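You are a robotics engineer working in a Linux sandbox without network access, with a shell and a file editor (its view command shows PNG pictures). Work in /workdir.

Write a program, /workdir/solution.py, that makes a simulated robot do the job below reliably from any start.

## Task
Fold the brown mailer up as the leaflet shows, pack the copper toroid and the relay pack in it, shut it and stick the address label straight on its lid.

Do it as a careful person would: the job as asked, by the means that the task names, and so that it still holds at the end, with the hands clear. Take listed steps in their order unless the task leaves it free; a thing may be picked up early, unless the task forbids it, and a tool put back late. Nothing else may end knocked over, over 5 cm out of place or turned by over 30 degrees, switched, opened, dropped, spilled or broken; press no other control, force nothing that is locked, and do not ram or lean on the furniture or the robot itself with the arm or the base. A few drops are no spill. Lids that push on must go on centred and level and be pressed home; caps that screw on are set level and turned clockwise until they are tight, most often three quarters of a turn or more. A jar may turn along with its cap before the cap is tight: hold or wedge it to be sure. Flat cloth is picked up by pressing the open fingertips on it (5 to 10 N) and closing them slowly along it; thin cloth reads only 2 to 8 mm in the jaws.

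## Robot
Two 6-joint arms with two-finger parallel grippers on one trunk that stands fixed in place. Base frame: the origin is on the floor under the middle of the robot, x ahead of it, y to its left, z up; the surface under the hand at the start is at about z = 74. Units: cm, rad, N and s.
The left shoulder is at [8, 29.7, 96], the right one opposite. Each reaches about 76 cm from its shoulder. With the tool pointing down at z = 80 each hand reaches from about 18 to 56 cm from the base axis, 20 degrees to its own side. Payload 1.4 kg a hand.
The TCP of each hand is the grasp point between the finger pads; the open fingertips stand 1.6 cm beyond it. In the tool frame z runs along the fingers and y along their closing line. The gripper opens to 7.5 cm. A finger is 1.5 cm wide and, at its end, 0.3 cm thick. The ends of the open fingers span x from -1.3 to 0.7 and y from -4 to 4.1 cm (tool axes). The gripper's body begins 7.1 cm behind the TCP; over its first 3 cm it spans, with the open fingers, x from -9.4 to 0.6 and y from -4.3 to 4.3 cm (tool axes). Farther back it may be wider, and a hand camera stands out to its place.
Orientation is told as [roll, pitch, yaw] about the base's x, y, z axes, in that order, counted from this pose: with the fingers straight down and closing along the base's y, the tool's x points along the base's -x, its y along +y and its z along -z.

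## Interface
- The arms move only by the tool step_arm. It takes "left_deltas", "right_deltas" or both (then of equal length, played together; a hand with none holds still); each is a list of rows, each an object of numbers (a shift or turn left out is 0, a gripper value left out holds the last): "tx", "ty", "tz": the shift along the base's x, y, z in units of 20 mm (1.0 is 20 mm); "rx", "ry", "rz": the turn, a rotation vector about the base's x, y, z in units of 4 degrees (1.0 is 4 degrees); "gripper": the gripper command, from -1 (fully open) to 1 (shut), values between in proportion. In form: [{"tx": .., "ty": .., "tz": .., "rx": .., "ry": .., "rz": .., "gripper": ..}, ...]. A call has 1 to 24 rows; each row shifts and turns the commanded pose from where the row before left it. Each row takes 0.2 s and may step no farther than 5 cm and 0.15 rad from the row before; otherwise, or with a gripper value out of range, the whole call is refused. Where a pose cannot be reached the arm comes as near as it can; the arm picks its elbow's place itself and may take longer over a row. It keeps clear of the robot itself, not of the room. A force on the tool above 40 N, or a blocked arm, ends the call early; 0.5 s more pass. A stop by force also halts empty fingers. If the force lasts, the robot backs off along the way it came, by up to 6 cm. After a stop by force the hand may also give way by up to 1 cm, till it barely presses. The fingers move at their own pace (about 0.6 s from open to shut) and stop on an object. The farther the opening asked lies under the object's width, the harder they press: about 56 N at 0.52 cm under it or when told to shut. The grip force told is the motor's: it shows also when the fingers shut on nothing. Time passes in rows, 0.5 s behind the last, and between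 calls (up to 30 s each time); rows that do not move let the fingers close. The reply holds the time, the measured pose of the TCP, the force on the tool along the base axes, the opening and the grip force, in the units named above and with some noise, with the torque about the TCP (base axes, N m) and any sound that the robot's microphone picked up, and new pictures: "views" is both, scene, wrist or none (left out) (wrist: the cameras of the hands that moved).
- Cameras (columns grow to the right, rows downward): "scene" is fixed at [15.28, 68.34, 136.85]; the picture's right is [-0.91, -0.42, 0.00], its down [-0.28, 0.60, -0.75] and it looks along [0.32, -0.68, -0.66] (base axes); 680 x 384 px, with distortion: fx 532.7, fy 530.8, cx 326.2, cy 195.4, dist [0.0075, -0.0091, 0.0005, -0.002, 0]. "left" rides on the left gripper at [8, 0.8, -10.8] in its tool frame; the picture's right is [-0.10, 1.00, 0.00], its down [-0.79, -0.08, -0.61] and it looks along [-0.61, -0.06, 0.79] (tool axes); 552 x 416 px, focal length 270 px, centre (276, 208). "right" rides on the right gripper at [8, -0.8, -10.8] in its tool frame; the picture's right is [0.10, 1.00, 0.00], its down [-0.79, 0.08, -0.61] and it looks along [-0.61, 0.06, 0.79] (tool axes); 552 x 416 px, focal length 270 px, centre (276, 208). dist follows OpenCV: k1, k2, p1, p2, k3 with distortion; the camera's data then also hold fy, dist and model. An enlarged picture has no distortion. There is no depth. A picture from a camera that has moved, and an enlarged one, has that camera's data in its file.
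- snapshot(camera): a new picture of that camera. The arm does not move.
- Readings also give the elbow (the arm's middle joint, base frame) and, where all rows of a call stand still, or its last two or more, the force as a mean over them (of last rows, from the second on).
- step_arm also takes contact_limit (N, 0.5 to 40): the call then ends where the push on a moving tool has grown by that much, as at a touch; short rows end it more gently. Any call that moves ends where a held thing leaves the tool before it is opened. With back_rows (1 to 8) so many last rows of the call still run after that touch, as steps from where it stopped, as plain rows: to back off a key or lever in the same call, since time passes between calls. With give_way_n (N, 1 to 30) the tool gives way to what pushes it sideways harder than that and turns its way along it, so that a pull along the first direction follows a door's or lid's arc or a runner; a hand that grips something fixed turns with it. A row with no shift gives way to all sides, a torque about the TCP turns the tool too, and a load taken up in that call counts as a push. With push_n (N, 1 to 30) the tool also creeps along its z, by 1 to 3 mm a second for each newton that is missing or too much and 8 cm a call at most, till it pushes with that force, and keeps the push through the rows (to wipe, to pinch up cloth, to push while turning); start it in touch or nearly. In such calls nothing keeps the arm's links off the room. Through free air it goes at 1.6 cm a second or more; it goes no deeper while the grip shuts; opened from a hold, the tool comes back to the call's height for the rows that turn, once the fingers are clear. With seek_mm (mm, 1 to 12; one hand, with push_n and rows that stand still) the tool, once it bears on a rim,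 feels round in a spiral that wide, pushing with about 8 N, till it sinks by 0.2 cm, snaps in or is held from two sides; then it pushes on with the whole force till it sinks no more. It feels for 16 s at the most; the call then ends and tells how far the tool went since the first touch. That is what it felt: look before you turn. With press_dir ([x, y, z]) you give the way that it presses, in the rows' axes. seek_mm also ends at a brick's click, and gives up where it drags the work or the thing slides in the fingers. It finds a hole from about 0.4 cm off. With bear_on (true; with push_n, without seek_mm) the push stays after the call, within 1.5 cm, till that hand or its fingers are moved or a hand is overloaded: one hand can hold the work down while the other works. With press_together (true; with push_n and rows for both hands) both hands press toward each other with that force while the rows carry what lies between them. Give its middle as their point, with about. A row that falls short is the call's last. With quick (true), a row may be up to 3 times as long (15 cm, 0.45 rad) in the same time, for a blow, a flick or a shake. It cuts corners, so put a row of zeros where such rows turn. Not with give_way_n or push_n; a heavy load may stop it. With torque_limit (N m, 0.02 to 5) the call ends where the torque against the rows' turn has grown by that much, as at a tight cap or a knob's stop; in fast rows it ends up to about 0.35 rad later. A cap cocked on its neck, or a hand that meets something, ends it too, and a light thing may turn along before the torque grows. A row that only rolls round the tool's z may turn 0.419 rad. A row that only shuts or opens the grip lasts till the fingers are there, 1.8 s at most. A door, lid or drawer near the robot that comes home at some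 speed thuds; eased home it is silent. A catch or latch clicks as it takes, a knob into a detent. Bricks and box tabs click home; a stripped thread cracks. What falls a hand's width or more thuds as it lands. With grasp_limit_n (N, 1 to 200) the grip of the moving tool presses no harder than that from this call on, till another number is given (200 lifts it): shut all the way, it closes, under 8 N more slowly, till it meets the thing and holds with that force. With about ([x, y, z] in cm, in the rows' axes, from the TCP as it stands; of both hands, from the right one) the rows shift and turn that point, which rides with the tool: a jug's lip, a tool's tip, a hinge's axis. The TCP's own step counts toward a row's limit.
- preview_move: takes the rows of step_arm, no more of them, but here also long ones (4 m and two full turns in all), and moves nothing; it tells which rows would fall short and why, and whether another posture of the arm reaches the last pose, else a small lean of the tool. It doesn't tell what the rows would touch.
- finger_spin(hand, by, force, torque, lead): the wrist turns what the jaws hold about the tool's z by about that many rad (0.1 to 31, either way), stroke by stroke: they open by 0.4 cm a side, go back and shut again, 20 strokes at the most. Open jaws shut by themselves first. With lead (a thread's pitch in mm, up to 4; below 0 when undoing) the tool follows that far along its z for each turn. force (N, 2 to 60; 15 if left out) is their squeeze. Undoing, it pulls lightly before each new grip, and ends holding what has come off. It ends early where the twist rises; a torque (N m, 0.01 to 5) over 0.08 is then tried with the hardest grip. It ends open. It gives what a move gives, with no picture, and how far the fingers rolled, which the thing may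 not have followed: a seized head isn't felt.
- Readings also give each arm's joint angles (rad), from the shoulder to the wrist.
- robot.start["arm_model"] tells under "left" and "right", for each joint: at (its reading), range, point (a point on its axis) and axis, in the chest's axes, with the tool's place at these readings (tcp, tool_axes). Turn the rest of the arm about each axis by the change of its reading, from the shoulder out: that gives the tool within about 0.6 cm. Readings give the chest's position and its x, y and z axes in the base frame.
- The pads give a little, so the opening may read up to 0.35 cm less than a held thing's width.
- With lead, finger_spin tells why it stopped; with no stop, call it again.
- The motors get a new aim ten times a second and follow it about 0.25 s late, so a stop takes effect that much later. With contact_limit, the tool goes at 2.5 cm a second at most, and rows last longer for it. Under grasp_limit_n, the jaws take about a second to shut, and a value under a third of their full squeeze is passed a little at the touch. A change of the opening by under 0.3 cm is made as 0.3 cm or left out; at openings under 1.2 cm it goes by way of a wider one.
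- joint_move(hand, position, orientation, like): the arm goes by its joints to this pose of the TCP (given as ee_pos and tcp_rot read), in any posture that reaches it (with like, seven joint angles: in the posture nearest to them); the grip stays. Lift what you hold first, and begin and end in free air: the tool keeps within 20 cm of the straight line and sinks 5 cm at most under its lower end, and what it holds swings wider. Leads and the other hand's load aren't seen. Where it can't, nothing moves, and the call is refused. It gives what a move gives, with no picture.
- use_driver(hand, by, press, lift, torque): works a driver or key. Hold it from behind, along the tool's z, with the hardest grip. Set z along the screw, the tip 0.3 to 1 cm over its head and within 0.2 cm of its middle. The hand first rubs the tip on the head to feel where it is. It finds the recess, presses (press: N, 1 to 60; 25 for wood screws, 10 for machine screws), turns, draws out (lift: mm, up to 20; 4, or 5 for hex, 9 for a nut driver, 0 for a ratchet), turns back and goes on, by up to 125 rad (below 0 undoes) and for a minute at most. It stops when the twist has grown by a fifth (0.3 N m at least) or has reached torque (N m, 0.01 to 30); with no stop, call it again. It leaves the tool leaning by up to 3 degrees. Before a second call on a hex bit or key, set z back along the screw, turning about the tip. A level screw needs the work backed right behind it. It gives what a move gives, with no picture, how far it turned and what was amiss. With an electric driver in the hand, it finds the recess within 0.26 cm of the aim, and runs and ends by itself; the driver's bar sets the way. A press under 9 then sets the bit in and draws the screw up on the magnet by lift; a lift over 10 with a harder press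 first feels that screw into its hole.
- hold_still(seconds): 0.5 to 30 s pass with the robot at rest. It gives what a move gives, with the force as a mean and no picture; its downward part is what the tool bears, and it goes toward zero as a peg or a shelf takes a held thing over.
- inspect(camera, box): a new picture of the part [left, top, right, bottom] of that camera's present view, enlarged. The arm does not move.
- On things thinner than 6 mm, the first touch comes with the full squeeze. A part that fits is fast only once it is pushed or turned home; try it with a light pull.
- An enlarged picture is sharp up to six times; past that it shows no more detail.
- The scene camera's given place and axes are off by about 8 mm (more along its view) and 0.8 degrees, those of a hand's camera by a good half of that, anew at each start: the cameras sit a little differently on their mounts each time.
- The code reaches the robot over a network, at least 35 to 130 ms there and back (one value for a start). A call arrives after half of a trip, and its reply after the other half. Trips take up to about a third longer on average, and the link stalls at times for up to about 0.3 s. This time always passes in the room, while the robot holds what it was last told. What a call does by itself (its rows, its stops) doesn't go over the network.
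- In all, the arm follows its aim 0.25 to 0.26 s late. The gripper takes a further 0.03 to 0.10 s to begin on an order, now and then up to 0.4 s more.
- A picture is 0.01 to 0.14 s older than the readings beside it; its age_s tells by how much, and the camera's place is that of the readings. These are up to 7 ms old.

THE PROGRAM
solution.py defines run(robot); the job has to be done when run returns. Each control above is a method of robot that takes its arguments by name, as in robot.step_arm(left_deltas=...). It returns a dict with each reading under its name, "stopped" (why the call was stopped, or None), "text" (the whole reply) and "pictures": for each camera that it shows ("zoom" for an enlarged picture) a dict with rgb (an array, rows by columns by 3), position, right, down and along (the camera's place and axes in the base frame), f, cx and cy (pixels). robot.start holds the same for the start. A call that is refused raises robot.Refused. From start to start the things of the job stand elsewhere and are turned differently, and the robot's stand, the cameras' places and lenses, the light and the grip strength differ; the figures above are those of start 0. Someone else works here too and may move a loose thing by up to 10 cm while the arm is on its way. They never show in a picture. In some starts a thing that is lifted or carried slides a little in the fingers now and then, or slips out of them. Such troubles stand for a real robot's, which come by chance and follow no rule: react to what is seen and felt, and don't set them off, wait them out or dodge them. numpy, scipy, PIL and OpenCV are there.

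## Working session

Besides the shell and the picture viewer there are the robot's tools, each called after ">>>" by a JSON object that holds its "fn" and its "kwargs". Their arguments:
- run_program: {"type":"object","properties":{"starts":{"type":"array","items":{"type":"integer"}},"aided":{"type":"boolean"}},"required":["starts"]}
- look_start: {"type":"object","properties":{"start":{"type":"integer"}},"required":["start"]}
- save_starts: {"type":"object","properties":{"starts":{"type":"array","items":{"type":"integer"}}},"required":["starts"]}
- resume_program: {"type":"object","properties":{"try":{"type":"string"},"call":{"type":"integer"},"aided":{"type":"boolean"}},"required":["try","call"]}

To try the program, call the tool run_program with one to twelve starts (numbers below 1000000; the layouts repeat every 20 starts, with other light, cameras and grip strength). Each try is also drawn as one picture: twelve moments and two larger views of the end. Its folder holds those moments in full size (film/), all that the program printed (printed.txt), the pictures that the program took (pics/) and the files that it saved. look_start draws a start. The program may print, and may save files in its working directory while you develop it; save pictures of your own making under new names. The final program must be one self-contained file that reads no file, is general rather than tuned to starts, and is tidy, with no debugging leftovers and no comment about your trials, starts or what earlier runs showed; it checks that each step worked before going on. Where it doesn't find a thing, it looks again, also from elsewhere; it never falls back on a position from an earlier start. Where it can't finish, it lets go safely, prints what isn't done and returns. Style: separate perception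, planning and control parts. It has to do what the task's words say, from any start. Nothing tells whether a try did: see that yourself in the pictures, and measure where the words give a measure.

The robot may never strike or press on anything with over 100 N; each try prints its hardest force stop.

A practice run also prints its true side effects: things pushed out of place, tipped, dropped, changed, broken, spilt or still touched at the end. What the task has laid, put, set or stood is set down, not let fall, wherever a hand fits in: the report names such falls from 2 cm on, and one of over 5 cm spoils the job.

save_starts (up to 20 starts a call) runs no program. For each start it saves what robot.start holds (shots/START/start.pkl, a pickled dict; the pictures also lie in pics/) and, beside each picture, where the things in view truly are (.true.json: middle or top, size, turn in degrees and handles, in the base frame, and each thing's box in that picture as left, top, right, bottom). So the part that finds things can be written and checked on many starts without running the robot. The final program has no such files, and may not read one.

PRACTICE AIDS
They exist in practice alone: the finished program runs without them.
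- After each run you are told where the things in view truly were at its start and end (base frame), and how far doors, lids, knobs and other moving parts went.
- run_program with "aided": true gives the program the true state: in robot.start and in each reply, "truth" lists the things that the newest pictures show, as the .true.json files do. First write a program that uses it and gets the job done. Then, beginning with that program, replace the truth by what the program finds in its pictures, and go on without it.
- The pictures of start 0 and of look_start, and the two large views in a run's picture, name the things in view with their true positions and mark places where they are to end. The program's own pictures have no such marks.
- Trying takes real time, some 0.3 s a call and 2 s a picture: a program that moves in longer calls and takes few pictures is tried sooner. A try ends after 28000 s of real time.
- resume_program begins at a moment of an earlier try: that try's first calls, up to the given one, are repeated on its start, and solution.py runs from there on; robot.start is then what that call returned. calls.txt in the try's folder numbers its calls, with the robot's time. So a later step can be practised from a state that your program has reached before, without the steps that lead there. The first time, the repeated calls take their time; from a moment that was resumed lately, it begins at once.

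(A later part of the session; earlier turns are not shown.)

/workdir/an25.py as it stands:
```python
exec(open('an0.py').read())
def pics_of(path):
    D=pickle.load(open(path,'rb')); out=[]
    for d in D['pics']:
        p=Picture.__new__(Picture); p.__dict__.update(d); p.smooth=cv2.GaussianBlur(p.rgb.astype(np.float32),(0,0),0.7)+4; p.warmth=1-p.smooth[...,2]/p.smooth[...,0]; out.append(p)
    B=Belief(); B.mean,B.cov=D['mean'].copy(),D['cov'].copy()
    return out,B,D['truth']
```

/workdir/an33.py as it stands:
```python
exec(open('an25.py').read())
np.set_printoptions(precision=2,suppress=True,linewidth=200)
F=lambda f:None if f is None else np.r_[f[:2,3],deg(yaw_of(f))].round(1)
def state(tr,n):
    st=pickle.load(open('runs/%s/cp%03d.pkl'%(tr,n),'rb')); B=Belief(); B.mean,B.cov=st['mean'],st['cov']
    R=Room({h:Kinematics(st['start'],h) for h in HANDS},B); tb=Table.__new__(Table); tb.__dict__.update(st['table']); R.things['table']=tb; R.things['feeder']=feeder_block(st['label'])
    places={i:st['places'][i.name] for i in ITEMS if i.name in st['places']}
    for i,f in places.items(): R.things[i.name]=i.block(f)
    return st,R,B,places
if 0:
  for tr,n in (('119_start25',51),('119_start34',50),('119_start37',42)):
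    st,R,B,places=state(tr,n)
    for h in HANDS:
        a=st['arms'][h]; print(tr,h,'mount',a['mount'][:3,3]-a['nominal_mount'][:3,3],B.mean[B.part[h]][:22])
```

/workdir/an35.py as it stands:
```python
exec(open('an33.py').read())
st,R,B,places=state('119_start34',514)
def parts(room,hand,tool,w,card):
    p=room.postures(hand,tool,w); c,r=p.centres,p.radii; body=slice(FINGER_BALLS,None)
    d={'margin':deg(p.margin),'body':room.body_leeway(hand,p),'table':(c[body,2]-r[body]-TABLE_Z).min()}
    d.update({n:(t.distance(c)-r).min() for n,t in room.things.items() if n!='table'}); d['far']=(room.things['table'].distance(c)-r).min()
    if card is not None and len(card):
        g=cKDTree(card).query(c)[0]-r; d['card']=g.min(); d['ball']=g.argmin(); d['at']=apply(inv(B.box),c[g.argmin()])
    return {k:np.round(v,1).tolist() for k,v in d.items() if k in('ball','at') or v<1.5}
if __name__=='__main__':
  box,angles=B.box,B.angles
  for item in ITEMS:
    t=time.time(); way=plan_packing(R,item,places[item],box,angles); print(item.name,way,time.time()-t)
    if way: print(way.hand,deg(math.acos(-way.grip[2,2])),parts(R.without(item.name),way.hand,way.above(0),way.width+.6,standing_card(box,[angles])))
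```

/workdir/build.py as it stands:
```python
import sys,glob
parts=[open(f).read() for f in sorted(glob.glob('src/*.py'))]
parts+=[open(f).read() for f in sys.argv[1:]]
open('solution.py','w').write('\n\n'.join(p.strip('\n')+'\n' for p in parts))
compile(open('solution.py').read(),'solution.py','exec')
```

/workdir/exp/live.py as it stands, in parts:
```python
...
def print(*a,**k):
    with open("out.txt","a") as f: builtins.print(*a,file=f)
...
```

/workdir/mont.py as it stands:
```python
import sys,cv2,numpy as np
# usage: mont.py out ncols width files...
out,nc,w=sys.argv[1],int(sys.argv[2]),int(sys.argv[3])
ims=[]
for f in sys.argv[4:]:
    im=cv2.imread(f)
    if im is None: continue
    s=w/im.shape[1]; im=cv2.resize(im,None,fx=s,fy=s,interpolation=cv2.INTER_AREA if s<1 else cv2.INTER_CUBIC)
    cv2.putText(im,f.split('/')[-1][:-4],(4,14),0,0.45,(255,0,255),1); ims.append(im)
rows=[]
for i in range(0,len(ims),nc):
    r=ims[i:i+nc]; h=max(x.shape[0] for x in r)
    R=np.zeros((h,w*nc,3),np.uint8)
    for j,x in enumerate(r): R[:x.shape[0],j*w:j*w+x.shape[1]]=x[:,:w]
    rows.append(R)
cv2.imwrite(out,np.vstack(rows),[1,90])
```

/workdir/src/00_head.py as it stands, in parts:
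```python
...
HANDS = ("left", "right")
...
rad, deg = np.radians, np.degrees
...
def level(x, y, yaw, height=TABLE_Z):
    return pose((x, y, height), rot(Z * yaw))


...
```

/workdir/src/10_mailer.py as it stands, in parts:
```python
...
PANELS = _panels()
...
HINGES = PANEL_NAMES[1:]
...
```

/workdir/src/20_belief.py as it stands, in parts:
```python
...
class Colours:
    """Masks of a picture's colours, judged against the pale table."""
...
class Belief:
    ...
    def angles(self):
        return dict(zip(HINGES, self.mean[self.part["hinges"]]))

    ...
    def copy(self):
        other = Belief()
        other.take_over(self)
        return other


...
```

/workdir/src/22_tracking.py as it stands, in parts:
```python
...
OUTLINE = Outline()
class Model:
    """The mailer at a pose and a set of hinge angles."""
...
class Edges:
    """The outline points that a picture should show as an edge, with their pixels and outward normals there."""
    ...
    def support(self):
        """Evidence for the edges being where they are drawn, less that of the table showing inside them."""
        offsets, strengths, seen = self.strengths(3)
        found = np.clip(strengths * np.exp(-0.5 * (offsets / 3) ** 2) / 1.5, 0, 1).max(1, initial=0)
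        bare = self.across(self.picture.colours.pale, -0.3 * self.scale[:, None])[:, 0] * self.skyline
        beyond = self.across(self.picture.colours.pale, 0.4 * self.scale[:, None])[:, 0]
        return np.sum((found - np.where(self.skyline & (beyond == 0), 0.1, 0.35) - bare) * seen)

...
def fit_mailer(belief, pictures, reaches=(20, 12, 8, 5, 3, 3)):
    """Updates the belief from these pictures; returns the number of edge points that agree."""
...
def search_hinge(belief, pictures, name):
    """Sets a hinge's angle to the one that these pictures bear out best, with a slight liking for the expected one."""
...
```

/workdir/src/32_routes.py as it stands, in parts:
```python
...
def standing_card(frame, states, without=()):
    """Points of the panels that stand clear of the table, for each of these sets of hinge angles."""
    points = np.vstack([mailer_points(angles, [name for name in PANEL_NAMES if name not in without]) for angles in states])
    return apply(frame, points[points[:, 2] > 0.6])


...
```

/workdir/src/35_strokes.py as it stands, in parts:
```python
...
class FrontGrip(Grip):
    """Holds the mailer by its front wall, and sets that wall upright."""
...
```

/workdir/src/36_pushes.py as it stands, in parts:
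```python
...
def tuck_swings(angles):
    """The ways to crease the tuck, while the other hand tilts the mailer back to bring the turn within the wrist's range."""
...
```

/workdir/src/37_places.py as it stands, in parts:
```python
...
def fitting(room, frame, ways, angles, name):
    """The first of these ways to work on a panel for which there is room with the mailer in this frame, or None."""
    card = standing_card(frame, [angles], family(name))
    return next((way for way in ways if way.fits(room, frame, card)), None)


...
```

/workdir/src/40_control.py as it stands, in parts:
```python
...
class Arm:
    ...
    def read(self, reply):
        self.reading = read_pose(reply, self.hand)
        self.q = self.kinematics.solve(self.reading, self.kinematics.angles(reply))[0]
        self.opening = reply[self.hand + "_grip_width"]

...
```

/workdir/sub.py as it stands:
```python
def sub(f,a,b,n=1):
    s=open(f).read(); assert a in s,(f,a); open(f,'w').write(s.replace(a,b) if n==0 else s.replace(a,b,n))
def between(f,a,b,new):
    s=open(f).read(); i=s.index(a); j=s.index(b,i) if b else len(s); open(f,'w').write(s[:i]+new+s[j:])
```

```bash
cd /workdir; cat src/36_pushes.py; cd runs/120_start34; python3 ../../mont.py ../../v/a.jpg 3 560 s621_obs_left.jpg s621_obs_right.jpg s621_obs_scene.jpg s558_set_down.jpg s562_contents_left.jpg s603_pushed.jpg
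```

```text
def _finger_surface():
    """Points over the finger on the tool's +y side, with the jaws shut."""
    points = []
    for back in np.r_[np.arange(0, 3, 0.25), np.arange(3, 7.3, 0.5)]:
        low, high, thickness = finger_section(back)
        points += [(x, y, TIP - back) for x in np.linspace(low, high, 3 + int(2 * (high - low))) for y in (0, thickness)]
    return np.array(points)


FINGER_SURFACE = _finger_surface()


def leaning(side, back, camera):
    """Tool axes with the wrist so many degrees toward the mailer's right and toward its front."""
    return aimed(Z + X * math.tan(rad(side)) - Y * math.tan(rad(back)), camera)


class Stage:
    """A moment of a push: hinge angles (degrees), the fingertip's spot on the panel, the tool's axes, the force,
    how far the finger stays off the panel, and the opening."""

    def __init__(self, angles, spot, axes, force=0.0, off=0.0, width=0.0):
        self.angles, self.spot, self.axes, self.force, self.off, self.width = angles, vec(*spot), axes, force, off, width

    def toward(self, other, share):
        mix = lambda a, b: a + (b - a) * share
        return Stage({name: mix(angle, other.angles[name]) for name, angle in self.angles.items()},
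                     mix(self.spot, other.spot), blend(pose(rotation=self.axes), pose(rotation=other.axes), share)[:3, :3],
                     mix(self.force, other.force), mix(self.off, other.off), mix(self.width, other.width))


class Push:
    """Turns panels by pushing on the outside of one of them with a finger, while the other hand holds the mailer."""

    GAIN, CORRECTIONS = 1.2, 2  # N for each cm that the finger trails, and how often that is made up at a stage

    def __init__(self, hand, panel, angles, stages, returns, holds, finger=0, touched=(), reach_in=4.5):
        """`returns` are the stages on the way back; `finger` picks one of the open fingers by its side of the tool;
        `touched` are further panels that the fingers may touch; `holds` gives the other hand's choices for a frame."""
        self.hand, self.panel, self.rest, self.stages, self.returns = hand, panel, angles, stages, returns
        self.holds, self.finger, self.touched, self.hold, self.reach_in = holds, finger, [panel, *touched], None, reach_in

    def tip(self, stage):
        return vec(0, self.finger * stage.width / 2, TIP)

    def angles(self, stage):
        return {**self.rest, **{name: rad(angle) for name, angle in stage.angles.items()}}

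    def normal(self, stage):
        return panel_poses(self.angles(stage))[self.panel][:3, 2]

    def step(self, stage, more=np.zeros(3)):
        """The step at which the finger lies against the panel, by its tip or by its face."""
        panel = panel_poses(self.angles(stage))[self.panel]
        tool = placed(stage.axes, apply(panel, vec(*stage.spot, 0)), self.tip(stage))
        sides = [self.finger] if stage.width else (-1, 1)
        surface = np.vstack([(FINGER_SURFACE + Y * stage.width / 2) * [1, side, 1] for side in sides])
        local = apply(inv(panel) @ tool, surface)
        through = np.where(inside_polygon(PANELS[self.panel][3], local), local[:, 2], -np.inf)
        first = np.argmax(through)
        return Step(pose(-panel[:3, 2] * (through[first] + stage.off)) @ tool, stage.width,
                    panel[:3, :3] @ self.force(stage) + more, surface[first])

    def force(self, stage):
        """The finger's force, in the axes of the flat blank."""
        return stage.force * Z

    def between(self, a, b, stride=0.9):
        """The stages after a up to b, one for each row."""
        stages = (a, a.toward(b, 0.5), b)
        tools = [self.step(stage).target for stage in stages]
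        tips = [apply(tool, self.tip(stage)) for tool, stage in zip(tools, stages)]
        count = math.ceil(max(np.linalg.norm(np.diff(tips, axis=0), axis=1).sum() / stride, gap(tools[0], tools[2])[1] / 0.07, 1))
        return [a.toward(b, (i + 1) / count) for i in range(count)]

    def drawn_back(self, stage, share=1.0):
        return self.step(stage).target @ pose(-Z * self.reach_in * share)

    def fits(self, room, frame, _):
        """Whether both hands have room with the mailer in this frame; chooses the holding hand's pose."""
        stages = self.stages[:1] + [a.toward(b, share) for a, b in zip(self.stages, self.stages[1:]) for share in (0.5, 1)]
        stroke = [self.step(stage) for stage in stages]
        ends = [Step(self.drawn_back(stage), stage.width) for stage in (self.stages[0], self.returns[-1])]
        if not room.allows(self.hand, [step.within(frame) for step in stroke + ends], None):
            return False
        states = [self.angles(stage) for stage in stages]
        others = [name for name in PANEL_NAMES if name not in self.touched]
        for state, step in zip(states, stroke):
            postures = room.postures(self.hand, frame @ step.target, step.width)
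            if (card_gap(postures, standing_card(frame, [state], self.touched), slice(None)) < 0.2
                    or card_gap(postures, standing_card(frame, [state], others), slice(FINGER_BALLS, None)) < 0.3):
                return False
        if self.holds is None:
            return True
        self.hold = choose_hold(room, OTHER[self.hand], frame, self.holds(frame), stroke + ends,
                                states + [self.angles(self.returns[-1])])
        return self.hold is not None


class Swing(Push):
    """Turns a panel that is gripped by its faces; the stages give the tool's axes in the flat blank."""

    def step(self, stage, more=None):
        panel = panel_poses(self.angles(stage))[self.panel]
        return Step(panel @ placed(stage.axes, vec(*stage.spot, CARD / 2), (0, 0, TIP)), stage.width)


def pressing(hand, points):
    return lambda frame: presses(hand, points, frame)


def among(holds):
    return lambda _: holds


def card_gap(postures, card, balls):
    """Least distance from some of a hand's balls to these points of card."""
    return (cKDTree(card).query(postures.centres[balls])[0] - postures.radii[balls]).min() if len(card) else np.inf


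def back_wall_pushes(angles, start, end, hands=HANDS):
    """The ways to lift the back wall over by the side edge of the tuck."""
    for lean, back in ((48, 20), (48, 35), (48, 45)):
        for hand in hands:
            s = SIDES[hand]
            stage = lambda wall, force, off=0.0: Stage(
                {"back": wall, "lid": 9 * force, "tuck": 2 * force}, (5.6 * s, 21),
                leaning(s * lean, np.interp(wall, [20, 80], [back, 0]), -Y), force, off)
            stages = [stage(start, 0, 0 if start < 20 else 1.5)]
            stages += [stage(wall, 0.9) for wall in np.linspace(start + 12, end, math.ceil((end - start) / 30))]
            anchors = [(-7 * s, -2), (-7.8 * s, -3)] if start < 20 else [(-u * s, -2.5) for u in (12, 13.5, 16.5)]
            yield Push(hand, "tuck", angles, stages, [stage(0.56 * end, 0, 0.8)], pressing(OTHER[hand], anchors))


def front_wall_raisings(angles):
    """The ways to fold the front wall over, and before that to raise it if it is too flat to get behind."""
    return [Together(front_folds()) if angles["front"] > rad(16) else Together(front_folds(), pinches("front"))]


def back_wall_raisings(angles):
    """The ways to lift the flat back wall by an ear, so that the other hand gets under the tuck."""
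    return [Together(back_wall_pushes(angles, 7, 85, [hand]), pinches("back", [OTHER[hand]])) for hand in HANDS]


def back_wall_uprightings(angles):
    """The ways to hold the back wall against its ears' stop, so that it stays nearly upright."""
    for push in back_wall_pushes(angles, deg(angles["back"]), 97):
        push.returns[0].angles["back"] = 84
        yield push


def wall_creases(angles):
    """The ways to press the raised back wall as far over as it goes, so that it will stay upright."""
    for lean, back, u in ((52, -14, 0), (58, -14, 0), (52, -20, 2)):
        for hand, s in SIDES.items():
            stage = lambda wall, force, off=0.0: Stage({"back": wall, "lid": 3 * force}, (u * s, 13.2),
                                                       leaning(s * lean, np.interp(wall, [75, 105, 145], [back, 0, 8]), -Y), force, off)
            stages = [stage(deg(angles["back"]), 0, 1.5), stage(105, 0.6), stage(130, 1.2), stage(143, 3.5)]
            yield Push(hand, "lid", angles, stages, [stage(110, 0), stage(84, 0, 1)],
                       pressing(OTHER[hand], [(-u * s, -2.5) for u in (12, 13.5, 16.5)]), touched=["tuck"])


def back_ear_pushes(side, angles, end=152):
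    """The ways to sweep an ear of the back wall round until it nearly lies on that wall."""
    name, s = side + " back ear", SIDES[side]
    start = deg(angles[name])
    for lean, back, turn in ((55, 46, 100), (53, 40, 90)):
        axes = leaning(s * lean, back, s * heading(rad(-s * turn)))
        stage = lambda ear, force, off=0.0: Stage({name: ear, "back": np.interp(ear, [60, 150], [91, 72])},
                                                  (11.6 * s, HALF_WIDTH + np.interp(ear, [0, 156], [2.4, 1.9])), axes, force, off)
        stages = [stage(start, 0, 1.6)] + [stage(ear, np.interp(ear, [30, 90], [2.2, 1.5]))
                                           for ear in np.linspace(start + 25, end, math.ceil((end - start) / 32))]
        yield Push(side, name, {**angles, "front": rad(89)}, stages, [stage(120, 0), stage(88, 0, 0.7)],
                   among(front_grips(OTHER[side], angles)))


def front_ear_swings(side, angles):
    """The ways to grip an ear of the front wall from above and turn it round."""
    name, s = side + " front ear", SIDES[side]
    for end, slant, start in ((160, 0, 20), (156, 8, 24), (160, 0, 32)):
        axes = aimed(-Y - s * X * math.tan(rad(slant)), -s * X)
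        stage = lambda ear, width=0: Stage({name: ear}, (11.5 * s, -7.1), axes, 0, 0, width)
        start = max(start, deg(angles[name]))
        yield Swing(side, name, angles, [stage(start, 5), stage(start), stage(90), stage(end)], [stage(94), stage(94, 2.5)],
                    pressing(OTHER[side], [(-u * s, v) for u, v in ((5, 0), (12, 0), (13.5, -2.5))]), touched=["front"])


def roll_pushes(side, angles):
    """The ways to raise a side wall and curl its strip over the ears, ending with a finger on either side of it."""
    s = SIDES[side]
    names = [side + part for part in (" outer", " top", " inner")]
    for back in (31, 36, 25):
        def stage(wall, top, inner, reach, lean, force, width=0.0):
            return Stage(dict(zip(names, (wall, top, inner))), (s * (15.11 + reach), np.interp(wall, [15, 70], [-2.5, 0])),
                         leaning(s * lean, np.interp(wall, [20, 90], [5, back]), -Y), force, 0, width)
        stages = [stage(5, 4, 3, 4.4, 52, 0), stage(15, 12, 6, 4.2, 48, 0.7), stage(40, 22, 10, 3.6, 32, 0.7),
                  stage(65, 22, 10, 3.6, 15, 0.7), stage(88, 24, 10, 3.6, 5, 0.8), stage(92, 48, 12, 3.6, 0, 1.6, 3.0),
                  stage(91, 76, 12, 3.8, 0, 1.6, 5.8), stage(90, 96, 20, 4.0, 0, 1.6, 5.2),
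                  stage(90, 96, 48, 4.2, 0, 1.6, 3.8), stage(90, 90, 70, 4.2, 0, 1.6, 2.4)]
        yield Push(side, names[2], {**angles, "front": rad(89)}, stages, stages[-1:], among(front_grips(OTHER[side], angles)), s,
                   names[:2] + [side + " front ear", side + " back ear"])


def both_rolls(angles):
    return [Together(*(roll_pushes(side, angles) for side in SIDES))]


def across(side, slant):
    """Tool axes for gripping a panel by its faces, with the wrist toward the blank's back and so far to one side."""
    return aimed(Y * math.cos(rad(slant)) + SIDES[side] * X * math.sin(rad(slant)), SIDES[side] * X - Y)


def tuck_grips(hand, angles, then):
    """Holds on the flat tuck's side edge, which take the lid from some hinge angles to others."""
    flats = [placed(across(hand, slant), vec(5.6 * SIDES[hand], 20.8, CARD / 2), (0, 0, TIP)) for slant in (79, 85)]
    return [Grip(panel_poses(then)["tuck"] @ flat, ("tuck",), panel_poses(angles)["tuck"] @ flat, 1, 3.4) for flat in flats]


def leaned(angles, lean):
    """The hinge angles once the lid has been taken to a slope in degrees, with the back wall giving its share."""
    wall = angles["back"] + 0.35 * (rad(lean) - slope(angles, "lid"))
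    return {**angles, "back": wall, "lid": rad(lean) - wall}


def swing(hand, name, angles, spot, axes, course, holds):
    """Grips a panel and takes it through a course of slopes for the lid and angles for itself; the last is its rest."""
    def stage(state, width=0):
        lid = leaned(angles, state[0])
        return Stage({"back": deg(lid["back"]), "lid": deg(lid["lid"]), name: state[1]}, spot, axes, 0, 0, width)
    return Swing(hand, name, angles, [stage(course[0], 5.5)] + [stage(state) for state in course[:-1]],
                 [stage(course[-1]), stage(course[-1], 2.5)], among(holds), touched=["lid", "tuck", hand + " wing"])


def wing_swings(side, angles):
    """The ways to crease a wing while the other hand holds the lid upright."""
    name = side + " wing"
    for end in (149, 144, 138):
        course = [(88, angle) for angle in (deg(angles[name]), 75, end, 92)]
        for slant in (35, 32):
            yield swing(side, name, angles, (11.7 * SIDES[side], 15.3), across(side, slant), course,
                        tuck_grips(OTHER[side], angles, leaned(angles, 88)))


def tuck_swings(angles):
    """The ways to crease the tuck, while the other hand tilts the mailer back to bring the turn within the wrist's range."""
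    for tilt in (20, 24, 28, 32):
        for slant in (60, 50, 72):
            for hand, s in SIDES.items():
                stage = lambda tuck, share, width=0: Stage({"tilt": tilt * share, "lid": -4 * share, "tuck": tuck}, (5.7 * s, 21.1),
                                                           across(hand, slant), 0, 0, width)
                start, grips = deg(angles["tuck"]), [FrontGrip(OTHER[hand], angles, 2.6, low, 3.7, 3.2) for low in (59, 55)]
                yield Swing(hand, "tuck", angles, [stage(start, 0, 5), stage(start, 0), stage(max(start, 45), 0.7), stage(109, 1)],
                            [stage(75, 0.5), stage(60, 0), stage(60, 0, 2)], among(grips),
                            touched=["lid", hand + " wing"], reach_in=3.6)


def lid_presses(hand, frame, spot, force):
    """Ways to press on the level lid."""
    return presses(hand, [spot], frame, HEIGHT + CARD, force, ("lid", "tuck", "left wing", "right wing"))


class FrontStop:
    """A finger before the front wall, for the mailer to lean on."""

    width, touched = 0.0, ("front",)

    def __init__(self, axes, along):
        self.tool = placed(axes, vec(along, -HALF_WIDTH, 3.2), tip_corner(axes, Y))
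        self.force, self.approach = Y * 0.01, pose(vec(0, -2, 2)) @ self.tool

    def taking(self):
        return [Step(pose(vec(0, -y, z)) @ self.tool) for y, z in ((2, 1), (1.8, 0), (1.2, 0), (0.6, 0), (0, 0))]

    def loosening(self):
        return []

    def leaving(self):
        return [Step(pose(vec(0, -y, 0)) @ self.tool @ pose(-back * Z)) for y, back in ((0.5, 0), (1, 1), (1, 3), (1, 5), (1, 7))]


class Shutting:
    """Shuts the lid with one open hand: its front finger bends the tuck in, the other closes on the lid behind it,
    the wedge so held is led in behind the front wall, and the rear finger presses the lid down. The other hand keeps
    the mailer from sliding while the lid is steep."""

    REACH, WIDE = 3.6, 5.6  # of the fingertips beyond the tuck's crease, and their opening at first

    def __init__(self, hand, angles, side, first):
        """The wrist leans to the side throughout, and at first by so many degrees to the front."""
        self.hand, self.rest, self.hold = hand, angles, None
        self.upright = aimed(Z + SIDES[hand] * X * math.tan(rad(side)), SIDES[hand] * X)
        start, bent = vec(deg(angles["lid"]), deg(angles["tuck"]), first), vec(10, 100, -20)
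        wedge = lambda lid, tuck: (lid + tuck / 2 - 90, 2 * self.REACH * math.cos(rad(tuck / 2)))
        mixes = lambda a, b, count: np.linspace(a, b, count + 1)[1:]
        self.approach = raised(self.step("tuck", start[:2], first, self.WIDE).target, 2.5)
        self.bending = [Step(raised(self.approach, -down), self.WIDE) for down in (1, 1.8, 2.4)]
        self.bending += [self.step("tuck", row[:2], row[2], self.WIDE, row[3]) for row in mixes([*start, 0.8], [*bent, 2.5], 7)]
        self.bending += [self.step("tuck", row[:2], *row[2:], 2.5) for row in mixes([*bent, self.WIDE], [18, 102, *wedge(18, 102)], 4)]
        self.leaning = [self.step("lid", state, *wedge(*state), 2.5, np.interp(state[0], [20, 50], [2, 1]))
                        for state in mixes([18, 102], [46, 106], 9)]
        self.leading = [self.step("lid", state, *wedge(*state), 3, 0.7) for state in mixes([46, 106], [58, 116], 4)]
        self.leading += [self.step("lid", (lid, 90), 26, 3.8, 3.5) for lid in mixes(58, 72, 4)]
        self.pressing = [self.step("lid", (lid, 90), lean, width, 4) for lid, lean, width in mixes([72, 26, 3.8], [77, 0, 4.4], 5)]
        self.pressing += [self.step("lid", (lid, 90), 0, width, force) for lid, width, force in (
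            (78, 5.4, 5), (79, 6.4, 5), (83, 6.4, 6), (87, 6.4, 8), (90, 6.4, 10), (90, 6.4, 13), (90, 6.4, 13))]

    def state(self, lid, tuck):
        return {**self.rest, "lid": rad(lid), "tuck": rad(tuck)}

    def step(self, panel, state, lean, width, down=0.0, forward=0.0):
        """The step with a fingertip on the tuck or the lid, at these angles of the two; the wrist leans to the front."""
        way, axes = 1 if panel == "tuck" else -1, rot(X * rad(lean)) @ self.upright
        spot = vec(SIDES[self.hand], PANELS["tuck"][1][1] + way * self.REACH, 0)
        tip = vec(0.6, -way * np.sign(self.upright[1, 1]) * width / 2, TIP)
        return Step(placed(axes, apply(panel_poses(self.state(*state))[panel], spot), tip), width, -Z * down - Y * forward, tip)

    def fits(self, room, frame, _):
        held = [Step(self.approach, self.WIDE)] + self.bending[::3] + self.leaning[::-4]
        if not room.allows(self.hand, [step.within(frame) for step in held + self.leading[::-3] + self.pressing[::2]], None):
            return False
        s = -SIDES[self.hand]
        stops = [FrontStop(leaning(s * side, front, s * X), s * along) for along in (1, 2.5) for side in (48, 56) for front in (14, 24)]
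        self.hold = choose_hold(room, OTHER[self.hand], frame, stops, held, [self.rest, self.state(46, 106)])
        return self.hold is not None


def shuttings(angles):
    return (Shutting(hand, angles, side, first) for first in (-8, 4) for side in (30, 40) for hand in HANDS)
```

View /workdir/v/a.jpg

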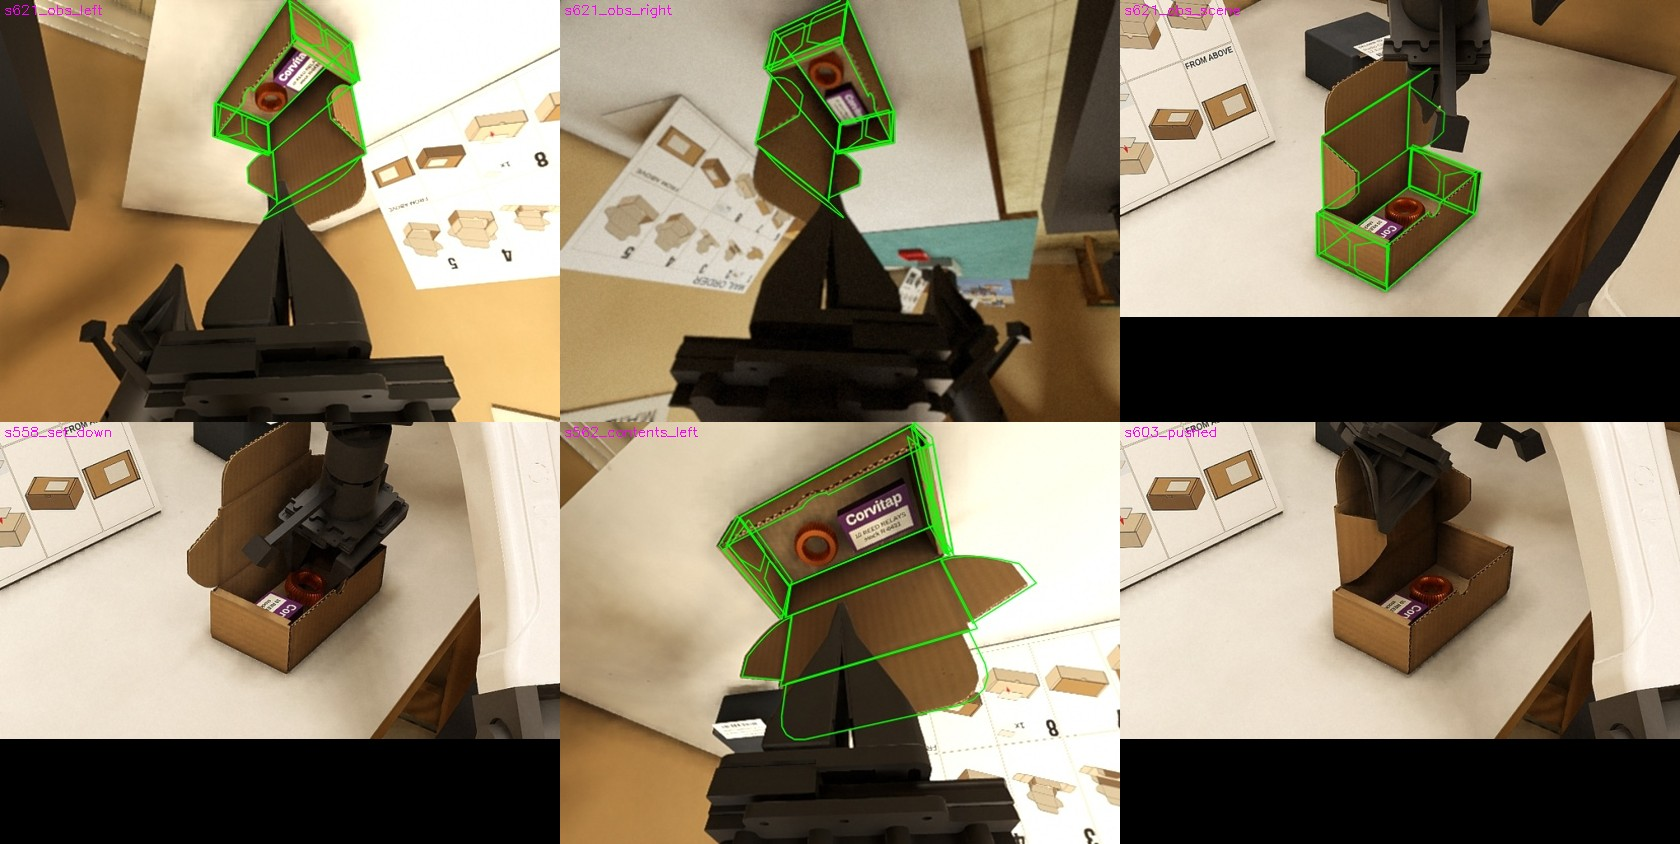

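```bash
cd /workdir; cat src/22_tracking.py
```

```text
# ---------------------------------------------------------------- perception: the mailer's edges


class Outline:
    """Points along the edges of the mailer's panels."""

    def __init__(self, spacing=0.4):
        points, outward, panel = [], [], []
        for index, (_, _, _, corners) in enumerate(PANELS.values()):
            for a, b in zip(corners, np.roll(corners, -1, 0)):
                count = max(1, int(np.linalg.norm(b - a) / spacing))
                points += [a + (b - a) * (i + 0.5) / count for i in range(count)]
                outward += [np.cross(unit(b - a), Z)] * count
                panel += [index] * count
        self.points, self.outward, self.panel = np.array(points), np.array(outward), np.array(panel)
        self.carries = np.array([[name in family(hinge) for hinge in HINGES] for name in PANEL_NAMES])


OUTLINE = Outline()


class Model:
    """The mailer at a pose and a set of hinge angles."""

    def __init__(self, box, angles):
        local = panel_poses(angles)
        self.poses = np.array([box @ local[name] for name in PANEL_NAMES])
        own = self.poses[OUTLINE.panel]
        self.points = np.einsum("nij,nj->ni", own[:, :3, :3], OUTLINE.points) + own[:, :3, 3]
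        self.outward, self.faces = np.einsum("nij,nj->ni", own[:, :3, :3], OUTLINE.outward), own[:, :3, 2]

    def first_hit(self, eye, rays):
        """For each ray, the depth at which it first meets a panel (inf for none), and that panel's normal."""
        nearest, normals = np.full(len(rays), np.inf), np.zeros_like(rays)
        for t, (_, _, _, corners) in zip(self.poses, PANELS.values()):
            start, way = (eye - t[:3, 3]) @ t[:3, :3], rays @ t[:3, :3]
            depth = (CARD / 2 - start[2]) / np.where(np.abs(way[:, 2]) < 1e-9, 1e-9, way[:, 2])
            spots = (start + depth[:, None] * way)[:, :2]
            near = np.flatnonzero((depth > 0) & (depth < nearest)
                                  & np.all((spots > corners.min(0)[:2]) & (spots < corners.max(0)[:2]), 1))
            hit = near[inside_polygon(corners, spots[near])] if len(near) else near
            nearest[hit], normals[hit] = depth[hit], t[:3, 2]
        return nearest, normals

    def jacobian(self, belief, chosen, gradients):
        """Rows for residuals with these gradients at some outline points, over the mailer's part of the state."""
        points = self.points[chosen]
        rows = np.zeros((len(points), len(belief.mean)))
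        rows[:, belief.part["box"]] = np.c_[gradients, np.cross(points - self.poses[0, :3, 3], gradients)]
        for j, name in enumerate(HINGES):
            _, pivot, axis, _ = PANELS[name]
            t = self.poses[j + 1]
            lever = np.cross(points - apply(t, pivot), gradients) @ (t[:3, :3] @ axis)
            rows[:, belief.hinge(name)] = lever * OUTLINE.carries[OUTLINE.panel[chosen], j]
        return rows


class Edges:
    """The outline points that a picture should show as an edge, with their pixels and outward normals there."""

    def __init__(self, picture, model, among=slice(None)):
        self.picture, self.model, eye = picture, model, picture.pose[:3, 3]
        chosen = np.arange(len(model.points))[among]
        depth = apply(inv(picture.pose), model.points[chosen])[:, 2]
        pixels = picture.project(model.points[chosen])
        chosen, depth, pixels = (a[(depth > 3) & np.all((pixels > 3) & (pixels < picture.size - 4), 1)] for a in (chosen, depth, pixels))
        points, outward, faces = model.points[chosen], model.outward[chosen], model.faces[chosen]
        tangents = picture.project(points + 0.05 * np.cross(faces, outward)) - pixels
        normals = tangents[:, ::-1] * [1, -1] / (np.linalg.norm(tangents, axis=1, keepdims=True) + 1e-9)
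        normals *= np.sign(np.sum(normals * (picture.project(points + 0.05 * outward) - pixels), 1))[:, None]
        scale = picture.f / depth
        probes = pixels + normals * scale[:, None] * vec(0, 0.1, 0.5)[:, None, None]
        hits, behind = model.first_hit(eye, picture.rays(probes.reshape(-1, 2)))
        hits, behind = hits.reshape(3, -1), behind.reshape(3, -1, 3)
        skyline = np.isinf(hits[1:]).all(0)
        stands_out = (hits[1] > depth + 1) | (np.abs(np.sum(behind[2] * faces, 1)) < 0.85)
        keep = skyline | ((hits[0] > depth - 0.3) & (hits[2] > depth - 1) & np.isfinite(hits[2]) & stands_out)
        self.chosen, self.pixels, self.normals, self.scale, self.skyline = (a[keep] for a in (chosen, pixels, normals, scale, skyline))

    def across(self, image, offsets, border=0.0):
        """An image's values at these offsets (pixels) along each normal."""
        if not len(self.chosen):
            return np.zeros((0, np.shape(offsets)[-1]))
        return sample(image.astype(np.float32), self.pixels[:, None] + self.normals[:, None] * offsets[..., None], border)

    def strengths(self, reach):
        """Offsets, and at each how clear an edge the picture has there (1 is barely clear), where it is not hidden."""
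        picture, offsets = self.picture, np.arange(-reach - 2, reach + 2.1, 0.5)
        warmth, light = self.across(picture.warmth, offsets, np.nan), self.across(np.log(picture.colours.light), offsets, np.nan)
        hidden = self.across(picture.colours.hidden, offsets, 1.0) > 0
        cooler = np.nan_to_num(warmth[:, :-4] - warmth[:, 4:]) * (warmth[:, 4:] < 0.3) / 0.07
        shaded = np.nan_to_num(np.abs(light[:, :-4] - light[:, 4:])) * (np.minimum(warmth[:, :-4], warmth[:, 4:]) > 0.36) / 0.12
        clear = ~(hidden[:, :-4] | hidden[:, 4:])
        return offsets[2:-2], np.where(self.skyline[:, None], cooler, np.minimum(shaded, 5)) * clear, clear[:, clear.shape[1] // 2]

    def matches(self, reach):
        """For the points with a clear edge within reach: their places in these arrays, and that edge's offset."""
        offsets, strengths, seen = self.strengths(reach)
        rows = np.arange(len(strengths))
        best = np.clip(np.argmax(strengths * np.exp(-0.5 * (offsets / reach) ** 2), 1), 2, len(offsets) - 3)
        near = np.maximum(np.stack([strengths[rows, best + k] for k in range(-2, 3)], 1), 0)
        good = np.flatnonzero((strengths[rows, best] > 1) & seen & (self.skyline | (reach <= 12)))
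        return good, (offsets[best] + 0.5 * (near @ np.arange(-2, 3)) / (near.sum(1) + 1e-9))[good]

    def support(self):
        """Evidence for the edges being where they are drawn, less that of the table showing inside them."""
        offsets, strengths, seen = self.strengths(3)
        found = np.clip(strengths * np.exp(-0.5 * (offsets / 3) ** 2) / 1.5, 0, 1).max(1, initial=0)
        bare = self.across(self.picture.colours.pale, -0.3 * self.scale[:, None])[:, 0] * self.skyline
        beyond = self.across(self.picture.colours.pale, 0.4 * self.scale[:, None])[:, 0]
        return np.sum((found - np.where(self.skyline & (beyond == 0), 0.1, 0.35) - bare) * seen)

    def contradictions(self, table):
        """How many probes beside the silhouette show table for card or card for table, and how many tell either."""
        colours, sides = self.picture.colours, self.scale[:, None] * [-0.6, 1.2]
        pale, brown = self.across(colours.pale, sides) > 0.5, self.across(colours.brown, sides) > 0.5
        outside = np.isinf(self.model.first_hit(self.picture.pose[:3, 3], self.picture.rays(self.pixels + self.normals * sides[:, 1:]))[0])
        inside = np.isfinite(self.model.first_hit(self.picture.pose[:3, 3], self.picture.rays(self.pixels + self.normals * sides[:, :1]))[0])
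        ground = self.picture.on_level(self.pixels + self.normals * sides[:, 1:], TABLE_Z)
        telling = (inside & outside & self.skyline & table.shows_bare(ground) & (self.picture.rays(self.pixels)[:, 2] < 0) & (pale | brown).all(1))
        return vec(np.sum(telling & (pale[:, 0] | brown[:, 1])), np.sum(telling))


def fit_mailer(belief, pictures, reaches=(20, 12, 8, 5, 3, 3)):
    """Updates the belief from these pictures; returns the number of edge points that agree."""
    prior, precision = belief.mean.copy(), np.linalg.inv(belief.cov)
    for reach in reaches:
        model, rows, misses, trust = Model(belief.box, belief.angles), [], [], []
        for picture in pictures:
            camera, pivot = belief.place_camera(picture)
            edges = Edges(picture, model)
            good, offsets = edges.matches(reach)
            chosen = edges.chosen[good]
            gradients = picture.gradients(model.points[chosen], edges.normals[good])
            rows.append(model.jacobian(belief, chosen, gradients)
                        - np.c_[gradients, np.cross(model.points[chosen] - pivot, gradients)] @ camera)
            misses.append(offsets)
            trust.append(np.where(edges.skyline[good], 1, 0.15) * min(1.0, (14 / np.median(np.r_[edges.scale, 1])) ** 2))
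        rows, misses, trust = np.vstack(rows), np.concatenate(misses), np.concatenate(trust)
        step, sigma = np.zeros_like(prior), max(reach / 4, 0.8)
        for width in (reach / 2, reach / 4, reach / 5, reach / 5):
            weights = trust / (1 + ((misses - rows @ step) / width) ** 2) / sigma ** 2
            information = precision + rows.T @ (rows * weights[:, None])
            step = np.linalg.solve(information, rows.T @ (weights * misses) + precision @ (prior - belief.mean))
        belief.mean = belief.mean + step
    belief.cov = np.linalg.inv(information)
    for picture in pictures:
        belief.place_camera(picture)
    return int(np.sum(np.abs(misses - rows @ step) < 1))


def fit_blank(belief, pictures):
    """Whether these pictures show the flat blank; fits the belief to them, one after the other."""
    frame = find_blank(pictures)
    if frame is not None:
        belief.put(frame, 2.5, 10)
        for picture in pictures:
            for hand in HANDS:
                belief.hand_moved(hand)
            fit_mailer(belief, [picture], (40, 28, 18, 12, 8, 5, 3, 3))
        for picture in pictures:
            belief.place_camera(picture)
    return frame is not None


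def search_hinge(belief, pictures, name):
    """Sets a hinge's angle to the one that these pictures bear out best, with a slight liking for the expected one."""
    expected, carried = belief.angles[name], OUTLINE.carries[OUTLINE.panel, HINGES.index(name)]

    def score(angle):
        model = Model(belief.box, {**belief.angles, name: angle})
        return sum(Edges(picture, model, carried).support() for picture in pictures) - 4 * min(1.0, abs(angle - expected) / rad(30))

    step = 2 if len(family(name)) > 2 else 3
    belief.expect(name, deg(max(rad(np.arange(-6, 116, step)), key=score)), 3)


def reassess(belief, pictures, hinges):
    """Fits the mailer to the pictures when these hinges may stand at any angle."""
    trial = belief.copy()
    fit_mailer(trial, pictures)
    for name in hinges:
        search_hinge(trial, pictures, name)
        belief.expect(name, deg(trial.angles[name]), 3)
    fit_mailer(belief, pictures)


def relocate(belief, pictures, span=13.0):
    """Moves the mailer to where the pictures show card within its silhouette and table around it, if that is elsewhere."""
    box, model = belief.box, Model(belief.box, belief.angles)
    shifts = np.arange(-span, span + 0.1, 1.0)
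    frames = np.array([box @ level(x, y, yaw, 0) for yaw in rad(np.arange(-45, 46, 5)) for x in shifts for y in shifts] + [box])
    scores = np.zeros(len(frames))
    for picture in pictures:
        edges = Edges(picture, model)
        evidence = np.float32(picture.colours.brown * 1.0 - picture.colours.pale)
        pixels, normals, scale = (a[edges.skyline][::3] for a in (edges.pixels, edges.normals, edges.scale))
        for beyond in (-0.8, 0.8, 2.0) if len(pixels) else ():
            points = picture.pose[:3, 3] + picture.rays(pixels + normals * beyond * scale[:, None]) * (picture.f / scale)[:, None]
            moved = apply(inv(box), points) @ np.swapaxes(frames[:, :3, :3], 1, 2) + frames[:, None, :3, 3]
            scores += sample(evidence, picture.project(moved)).sum(1) * (1 if beyond < 0 else -0.5)
    best = frames[np.argmax(scores)]
    if scores[-1] < 0.8 * scores.max():
        belief.put(best, 1.0, 4)


def out_of_place(belief, pictures, table):
    """Whether these pictures contradict the mailer's believed silhouette."""
    model = Model(belief.box, belief.angles)
    against, telling = sum(Edges(picture, model).contradictions(table) for picture in pictures)
    return against > 8 + 0.4 * telling
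```

```bash
cd /workdir; cat > an36.py <<'EOF'
exec(open('an33.py').read())
for n in (616,621,626):
    pics,B,truth=pics_of('runs/120_start34/k%d_obs.pkl'%n)
    for p in pics: p.colours=Colours(p) if not hasattr(type(p),'colours') else p.colours
    tr=B.copy(); fit_mailer(tr,pics); print({k:round(deg(v),1) for k,v in tr.angles.items() if k in('back','lid','tuck')})
    for name in ('lid','tuck'):
        car=OUTLINE.carries[OUTLINE.panel,HINGES.index(name)]
        for p in pics:
            print(name,p.source,np.array([Edges(p,Model(tr.box,{**tr.angles,name:rad(a)}),car).support() for a in range(-6,60,3)]).round().astype(int))
        search_hinge(tr,pics,name); print(deg(tr.angles[name]))
EOF
grep -n "class Colours" -A32 src/*.py | cut -d- -f3- | head -60; python3 an36.py
```

```text
src/20_belief.py:49:class Colours:
    """Masks of a picture's colours, judged against the pale table."""

    def __init__(self, picture):
        rgb = picture.smooth
        bright = rgb.max(2)
        pale = (picture.warmth < 0.3) & (bright > 0.6 * np.percentile(bright, 95))
        ground = np.median(rgb[pale], 0) if pale.mean() > 0.02 else np.percentile(bright, 95) * vec(1, 0.95, 0.87)
        red, green, blue = np.moveaxis(rgb / ground, -1, 0)
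        self.light = green
        self.dark = np.maximum(red, blue) < 0.42
        self.hidden = cv2.dilate(np.uint8((bright < 85) & (blue > 0.66 * red)), np.ones((5, 5)))
        self.pale = (np.abs(np.log(blue / red)) < 0.2) & (green > 0.55)
        self.card = (blue < 0.75 * red) & (red < 1.4 * green) & (red > green) & (red > 0.45)
        self.brown = (blue < 0.66 * red) & (red < 1.6 * green)
        self.copper = (red > 1.55 * green) & (blue < 0.8 * green + 0.04) & (red > 0.25)
        self.purple = (red > 1.12 * green + 0.03) & (blue > 1.1 * green + 0.03)


def sample(image, pixels, border=0.0):
    pixels = pixels.astype(np.float32)
    return cv2.remap(image, pixels[..., 0], pixels[..., 1], cv2.INTER_LINEAR, borderValue=[border] * 3)


def twisted(t, twist):
    """A pose shifted, and turned about its own origin, along the base's axes."""
    return pose(t[:3, 3] + twist[:3], rot(twist[3:]) @ t[:3, :3])


def gravity_torques(tool, points, axes):
    """Rough torque (N m) that the links' weight puts on each joint."""
    centres = [points[0], (points[1] + points[2]) / 2, (points[2] + points[3]) / 2, points[4], points[5],
               apply(tool, [-4.4, 0, -10])]
{'back': np.float64(89.4), 'lid': np.float64(-1.5), 'tuck': np.float64(2.4)}
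lid scene [ 24  81  80  54  36  21  14  14  15  12  11   8   5  14 -11 -21 -32 -21 -11 -13 -19 -19]
lid left [ 58 101 104  91  52  34  17   7   2  -4 -11 -14 -25 -24 -27 -35 -48 -56 -55 -58 -52 -49]
lid right [ 25  72  68  37  18   8   7   6   4   2 -19 -30 -39 -29 -28 -48 -49 -45 -44 -47 -51 -46]
-2.0
tuck scene [-6  2  8  8  7  6  3  1  0  0  0 -1 -1 20 19 19 19 19 19 16  8  0]
tuck left [ 9 20 21 20 20 20 22 17  3  2  2  2  1 18 17 17 17 17 17 16 13 12]
tuck right [-3  5  9  9  8  5  5  0 -1  0 -1 -2 -1 13 13 12 12 12 12 10  7  7]
33.0
{'back': np.float64(89.8), 'lid': np.float64(-2.2), 'tuck': np.float64(4.2)}
lid scene [ 38  84  76  48  29  19  17  14  15  11   8   6   1  -2 -14 -18  -9 -16  -8 -18 -23 -23]
lid left [ 88 106 110  82  52  36  27  19  16  12   7   2  -4   2  -1 -11 -18 -14  -7 -10  -9 -14]
lid right [ 48  84  68  39  20  14  11   4  -6 -20 -34 -41 -42 -32 -45 -55 -47 -54 -56 -57 -53 -51]
-2.0
tuck scene [-3  6  8  8  8  4  2  1  0  0 -2 -1 -2 20 20 20 19 20 20 17  3  0]
tuck left [21 25 23 24 22 23 22  7  2  3  2  1  1 17 17 16 16 17 17 17 17 14]
tuck right [ 4 10 12 11 10  9  6  1  0  0 -2 -3 -3 14 13 13 13 14 13 14 10  6]
33.0
{'back': np.float64(89.5), 'lid': np.float64(-1.4), 'tuck': np.float64(47.2)}
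lid scene [ 41  88  89  42  23  12   7   6   6  -3 -10  -7 -12 -14 -23 -30 -35 -19  -9  -1   9   1]
lid left [ 80  95  96  80  46  15  -4 -14 -21 -30 -37 -35 -47 -45 -48 -50 -55 -39 -24 -27 -36 -37]
lid right [ 64  85  72  42  15  -8 -21 -28 -32 -40 -43 -46 -42 -39 -52 -34 -19  -9 -27 -45 -58 -61]
-2.0
tuck scene [-6  1  8  8  9  6  3  1  0 -1 -2 -2 -1 19 19 19 19 18 18 16  8  0]
tuck left [ 6 19 22 22 21 21 21 18  3  2  2  1  1 18 17 17 16 16 16 15 13 13]
tuck right [ 1 11 11 10 10  9  6  0  0 -1 -2 -3 -3 13 13 12 12 12 12 12  8  6]
33.0
```

```bash
cd /workdir; python3 - <<'EOF'
from sub import *
f='src/22_tracking.py'
sub(f,'''    expected, carried = belief.angles[name], OUTLINE.carries[OUTLINE.panel, HINGES.index(name)]
''','''    expected, (_, pivot, axis, _) = belief.angles[name], PANELS[name]
    carried = OUTLINE.carries[OUTLINE.panel, HINGES.index(name)] & (np.linalg.norm(np.cross(OUTLINE.points - pivot, axis), axis=1) > 0.4)
''')
EOF
python3 build.py; cat > an37.py <<'EOF'
__name__='x'; exec(open('an35.py').read())
st,R,B,places=state('120_start34',611)
box,A=B.box,B.angles
card=standing_card(box,[A],('front',))
for hand in HANDS:
  for g in ((4.4,28),(3.2,28),(3.2,18),(2.2,18),(2.2,10),(2.6,55,3.7,3.2),(3,20,3.4,3.2)):
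    grip=FrontGrip(hand,A,*g); print(hand,g,[parts(R,hand,box@t,grip.width,card) for t in (grip.approach,grip.first)])
t=time.time()
for y in (-9,0,9):
 for yaw in (-104,-98,-92,-86,-80):
  print(y,yaw,' '.join((lambda w:'  .  ' if w is None else '%s%d'%(w.hand[0],w.stages[-1].angles['tilt'])+'  ')(fitting(R,level(x,y,rad(yaw)),tuck_swings(A),A,'tuck')) for x in np.arange(31,43,1.5)),time.time()-t)
EOF
python3 an37.py | cut -c1-250
```

```text
left (4.4, 28) [{'card': 0.3, 'ball': 36, 'at': [-7.7, -0.8, 11.9]}, {'card': -0.4, 'ball': 46, 'at': [-7.6, -0.5, 9.7]}]
left (3.2, 28) [{'card': -0.1, 'ball': 41, 'at': [-8.2, -0.5, 12.7]}, {'card': -0.3, 'ball': 63, 'at': [-7.4, -0.5, 11.5]}]
left (3.2, 18) [{'card': 1.1, 'ball': 41, 'at': [-6.4, -0.5, 13.4]}, {'card': 0.8, 'ball': 80, 'at': [-1.1, 1.5, 22.5]}]
left (2.2, 18) [{'ball': 41, 'at': [-5.4, -0.5, 13.4]}, {'card': 0.9, 'ball': 80, 'at': [0.0, 1.4, 22.5]}]
left (2.2, 10) [{'ball': 41, 'at': [-3.8, -0.5, 13.8]}, {'card': 0.7, 'ball': 80, 'at': [2.9, 1.2, 22.0]}]
left (2.6, 55, 3.7, 3.2) [{'card': 1.0, 'ball': 27, 'at': [-7.8, -2.4, 6.9]}, {'card': 0.1, 'ball': 59, 'at': [-8.8, -0.5, 11.8]}]
left (3, 20, 3.4, 3.2) [{'ball': 41, 'at': [-6.5, -1.4, 14.0]}, {'card': 1.0, 'ball': 63, 'at': [-6.0, -0.4, 12.6]}]
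right (4.4, 28) [{'card': 0.3, 'ball': 12, 'at': [7.7, -0.8, 11.9]}, {'card': -0.4, 'ball': 22, 'at': [7.6, -0.5, 9.7]}]
right (3.2, 28) [{'card': -0.0, 'ball': 17, 'at': [8.2, -0.5, 12.7]}, {'card': -0.3, 'ball': 60, 'at': [7.4, -0.5, 11.5]}]
right (3.2, 18) [{'card': 1.0, 'ball': 17, 'at': [6.4, -0.5, 13.4]}, {'card': 1.0, 'ball': 60, 'at': [5.8, -0.5, 12.1]}]
right (2.2, 18) [{'ball': 17, 'at': [5.4, -0.5, 13.4]}, {'ball': 80, 'at': [-0.8, 0.6, 22.8]}]
right (2.2, 10) [{'ball': 17, 'at': [3.8, -0.5, 13.8]}, {'card': 1.4, 'ball': 80, 'at': [-3.7, 0.5, 22.2]}]
right (2.6, 55, 3.7, 3.2) [{'card': 1.1, 'ball': 3, 'at': [7.8, -2.4, 6.9]}, {'card': 0.2, 'ball': 56, 'at': [8.8, -0.5, 11.8]}]
right (3, 20, 3.4, 3.2) [{'ball': 17, 'at': [6.5, -1.4, 14.0]}, {'card': 0.9, 'ball': 60, 'at': [6.0, -0.4, 12.6]}]
-9 -104   .   l28   l24   l24   l20   l20   l20   l20   1.5625183582305908
-9 -98 l28   l28   l28   l24   l24   l20   l20   l20   2.7113373279571533
-9 -92 l32   l28   l28   l28   l24   l24   l24   l20   4.070572376251221
-9 -86 l32   r32   l28   l28   l28   l24   l24   l24   5.576320648193359
-9 -80 l32   l32   l32   l28   l28   l28   r24   l24   7.043040037155151
0 -104   .   l28   l28   l24   l24   l20   l20   l20   8.39533519744873
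0 -98   .   l32   l32   l28   l28   l24   l24   l20   9.750815391540527
0 -92   .     .     .   l32   l32   l28   l28   l24   11.203815937042236
0 -86   .     .   r32   r32   r28   r28   r24   r24   12.621922731399536
0 -80 r32   r32   r28   r28   r24   r24   r20   r20   13.916243553161621
9 -104 l32   l32   l28   l28   l28   l28   l24   r24   15.363375902175903
9 -98 r32   l32   r28   l28   l28   r24   l24   l24   16.70772671699524
9 -92 r32   r32   r28   r28   r28   r24   r24   r24   18.007315397262573
9 -86 r32   r28   r28   r28   r24   r24   r20   r20   19.123706817626953
9 -80 r28   r28   r28   r24   r24   r20   r20   r20   20.166553020477295
```

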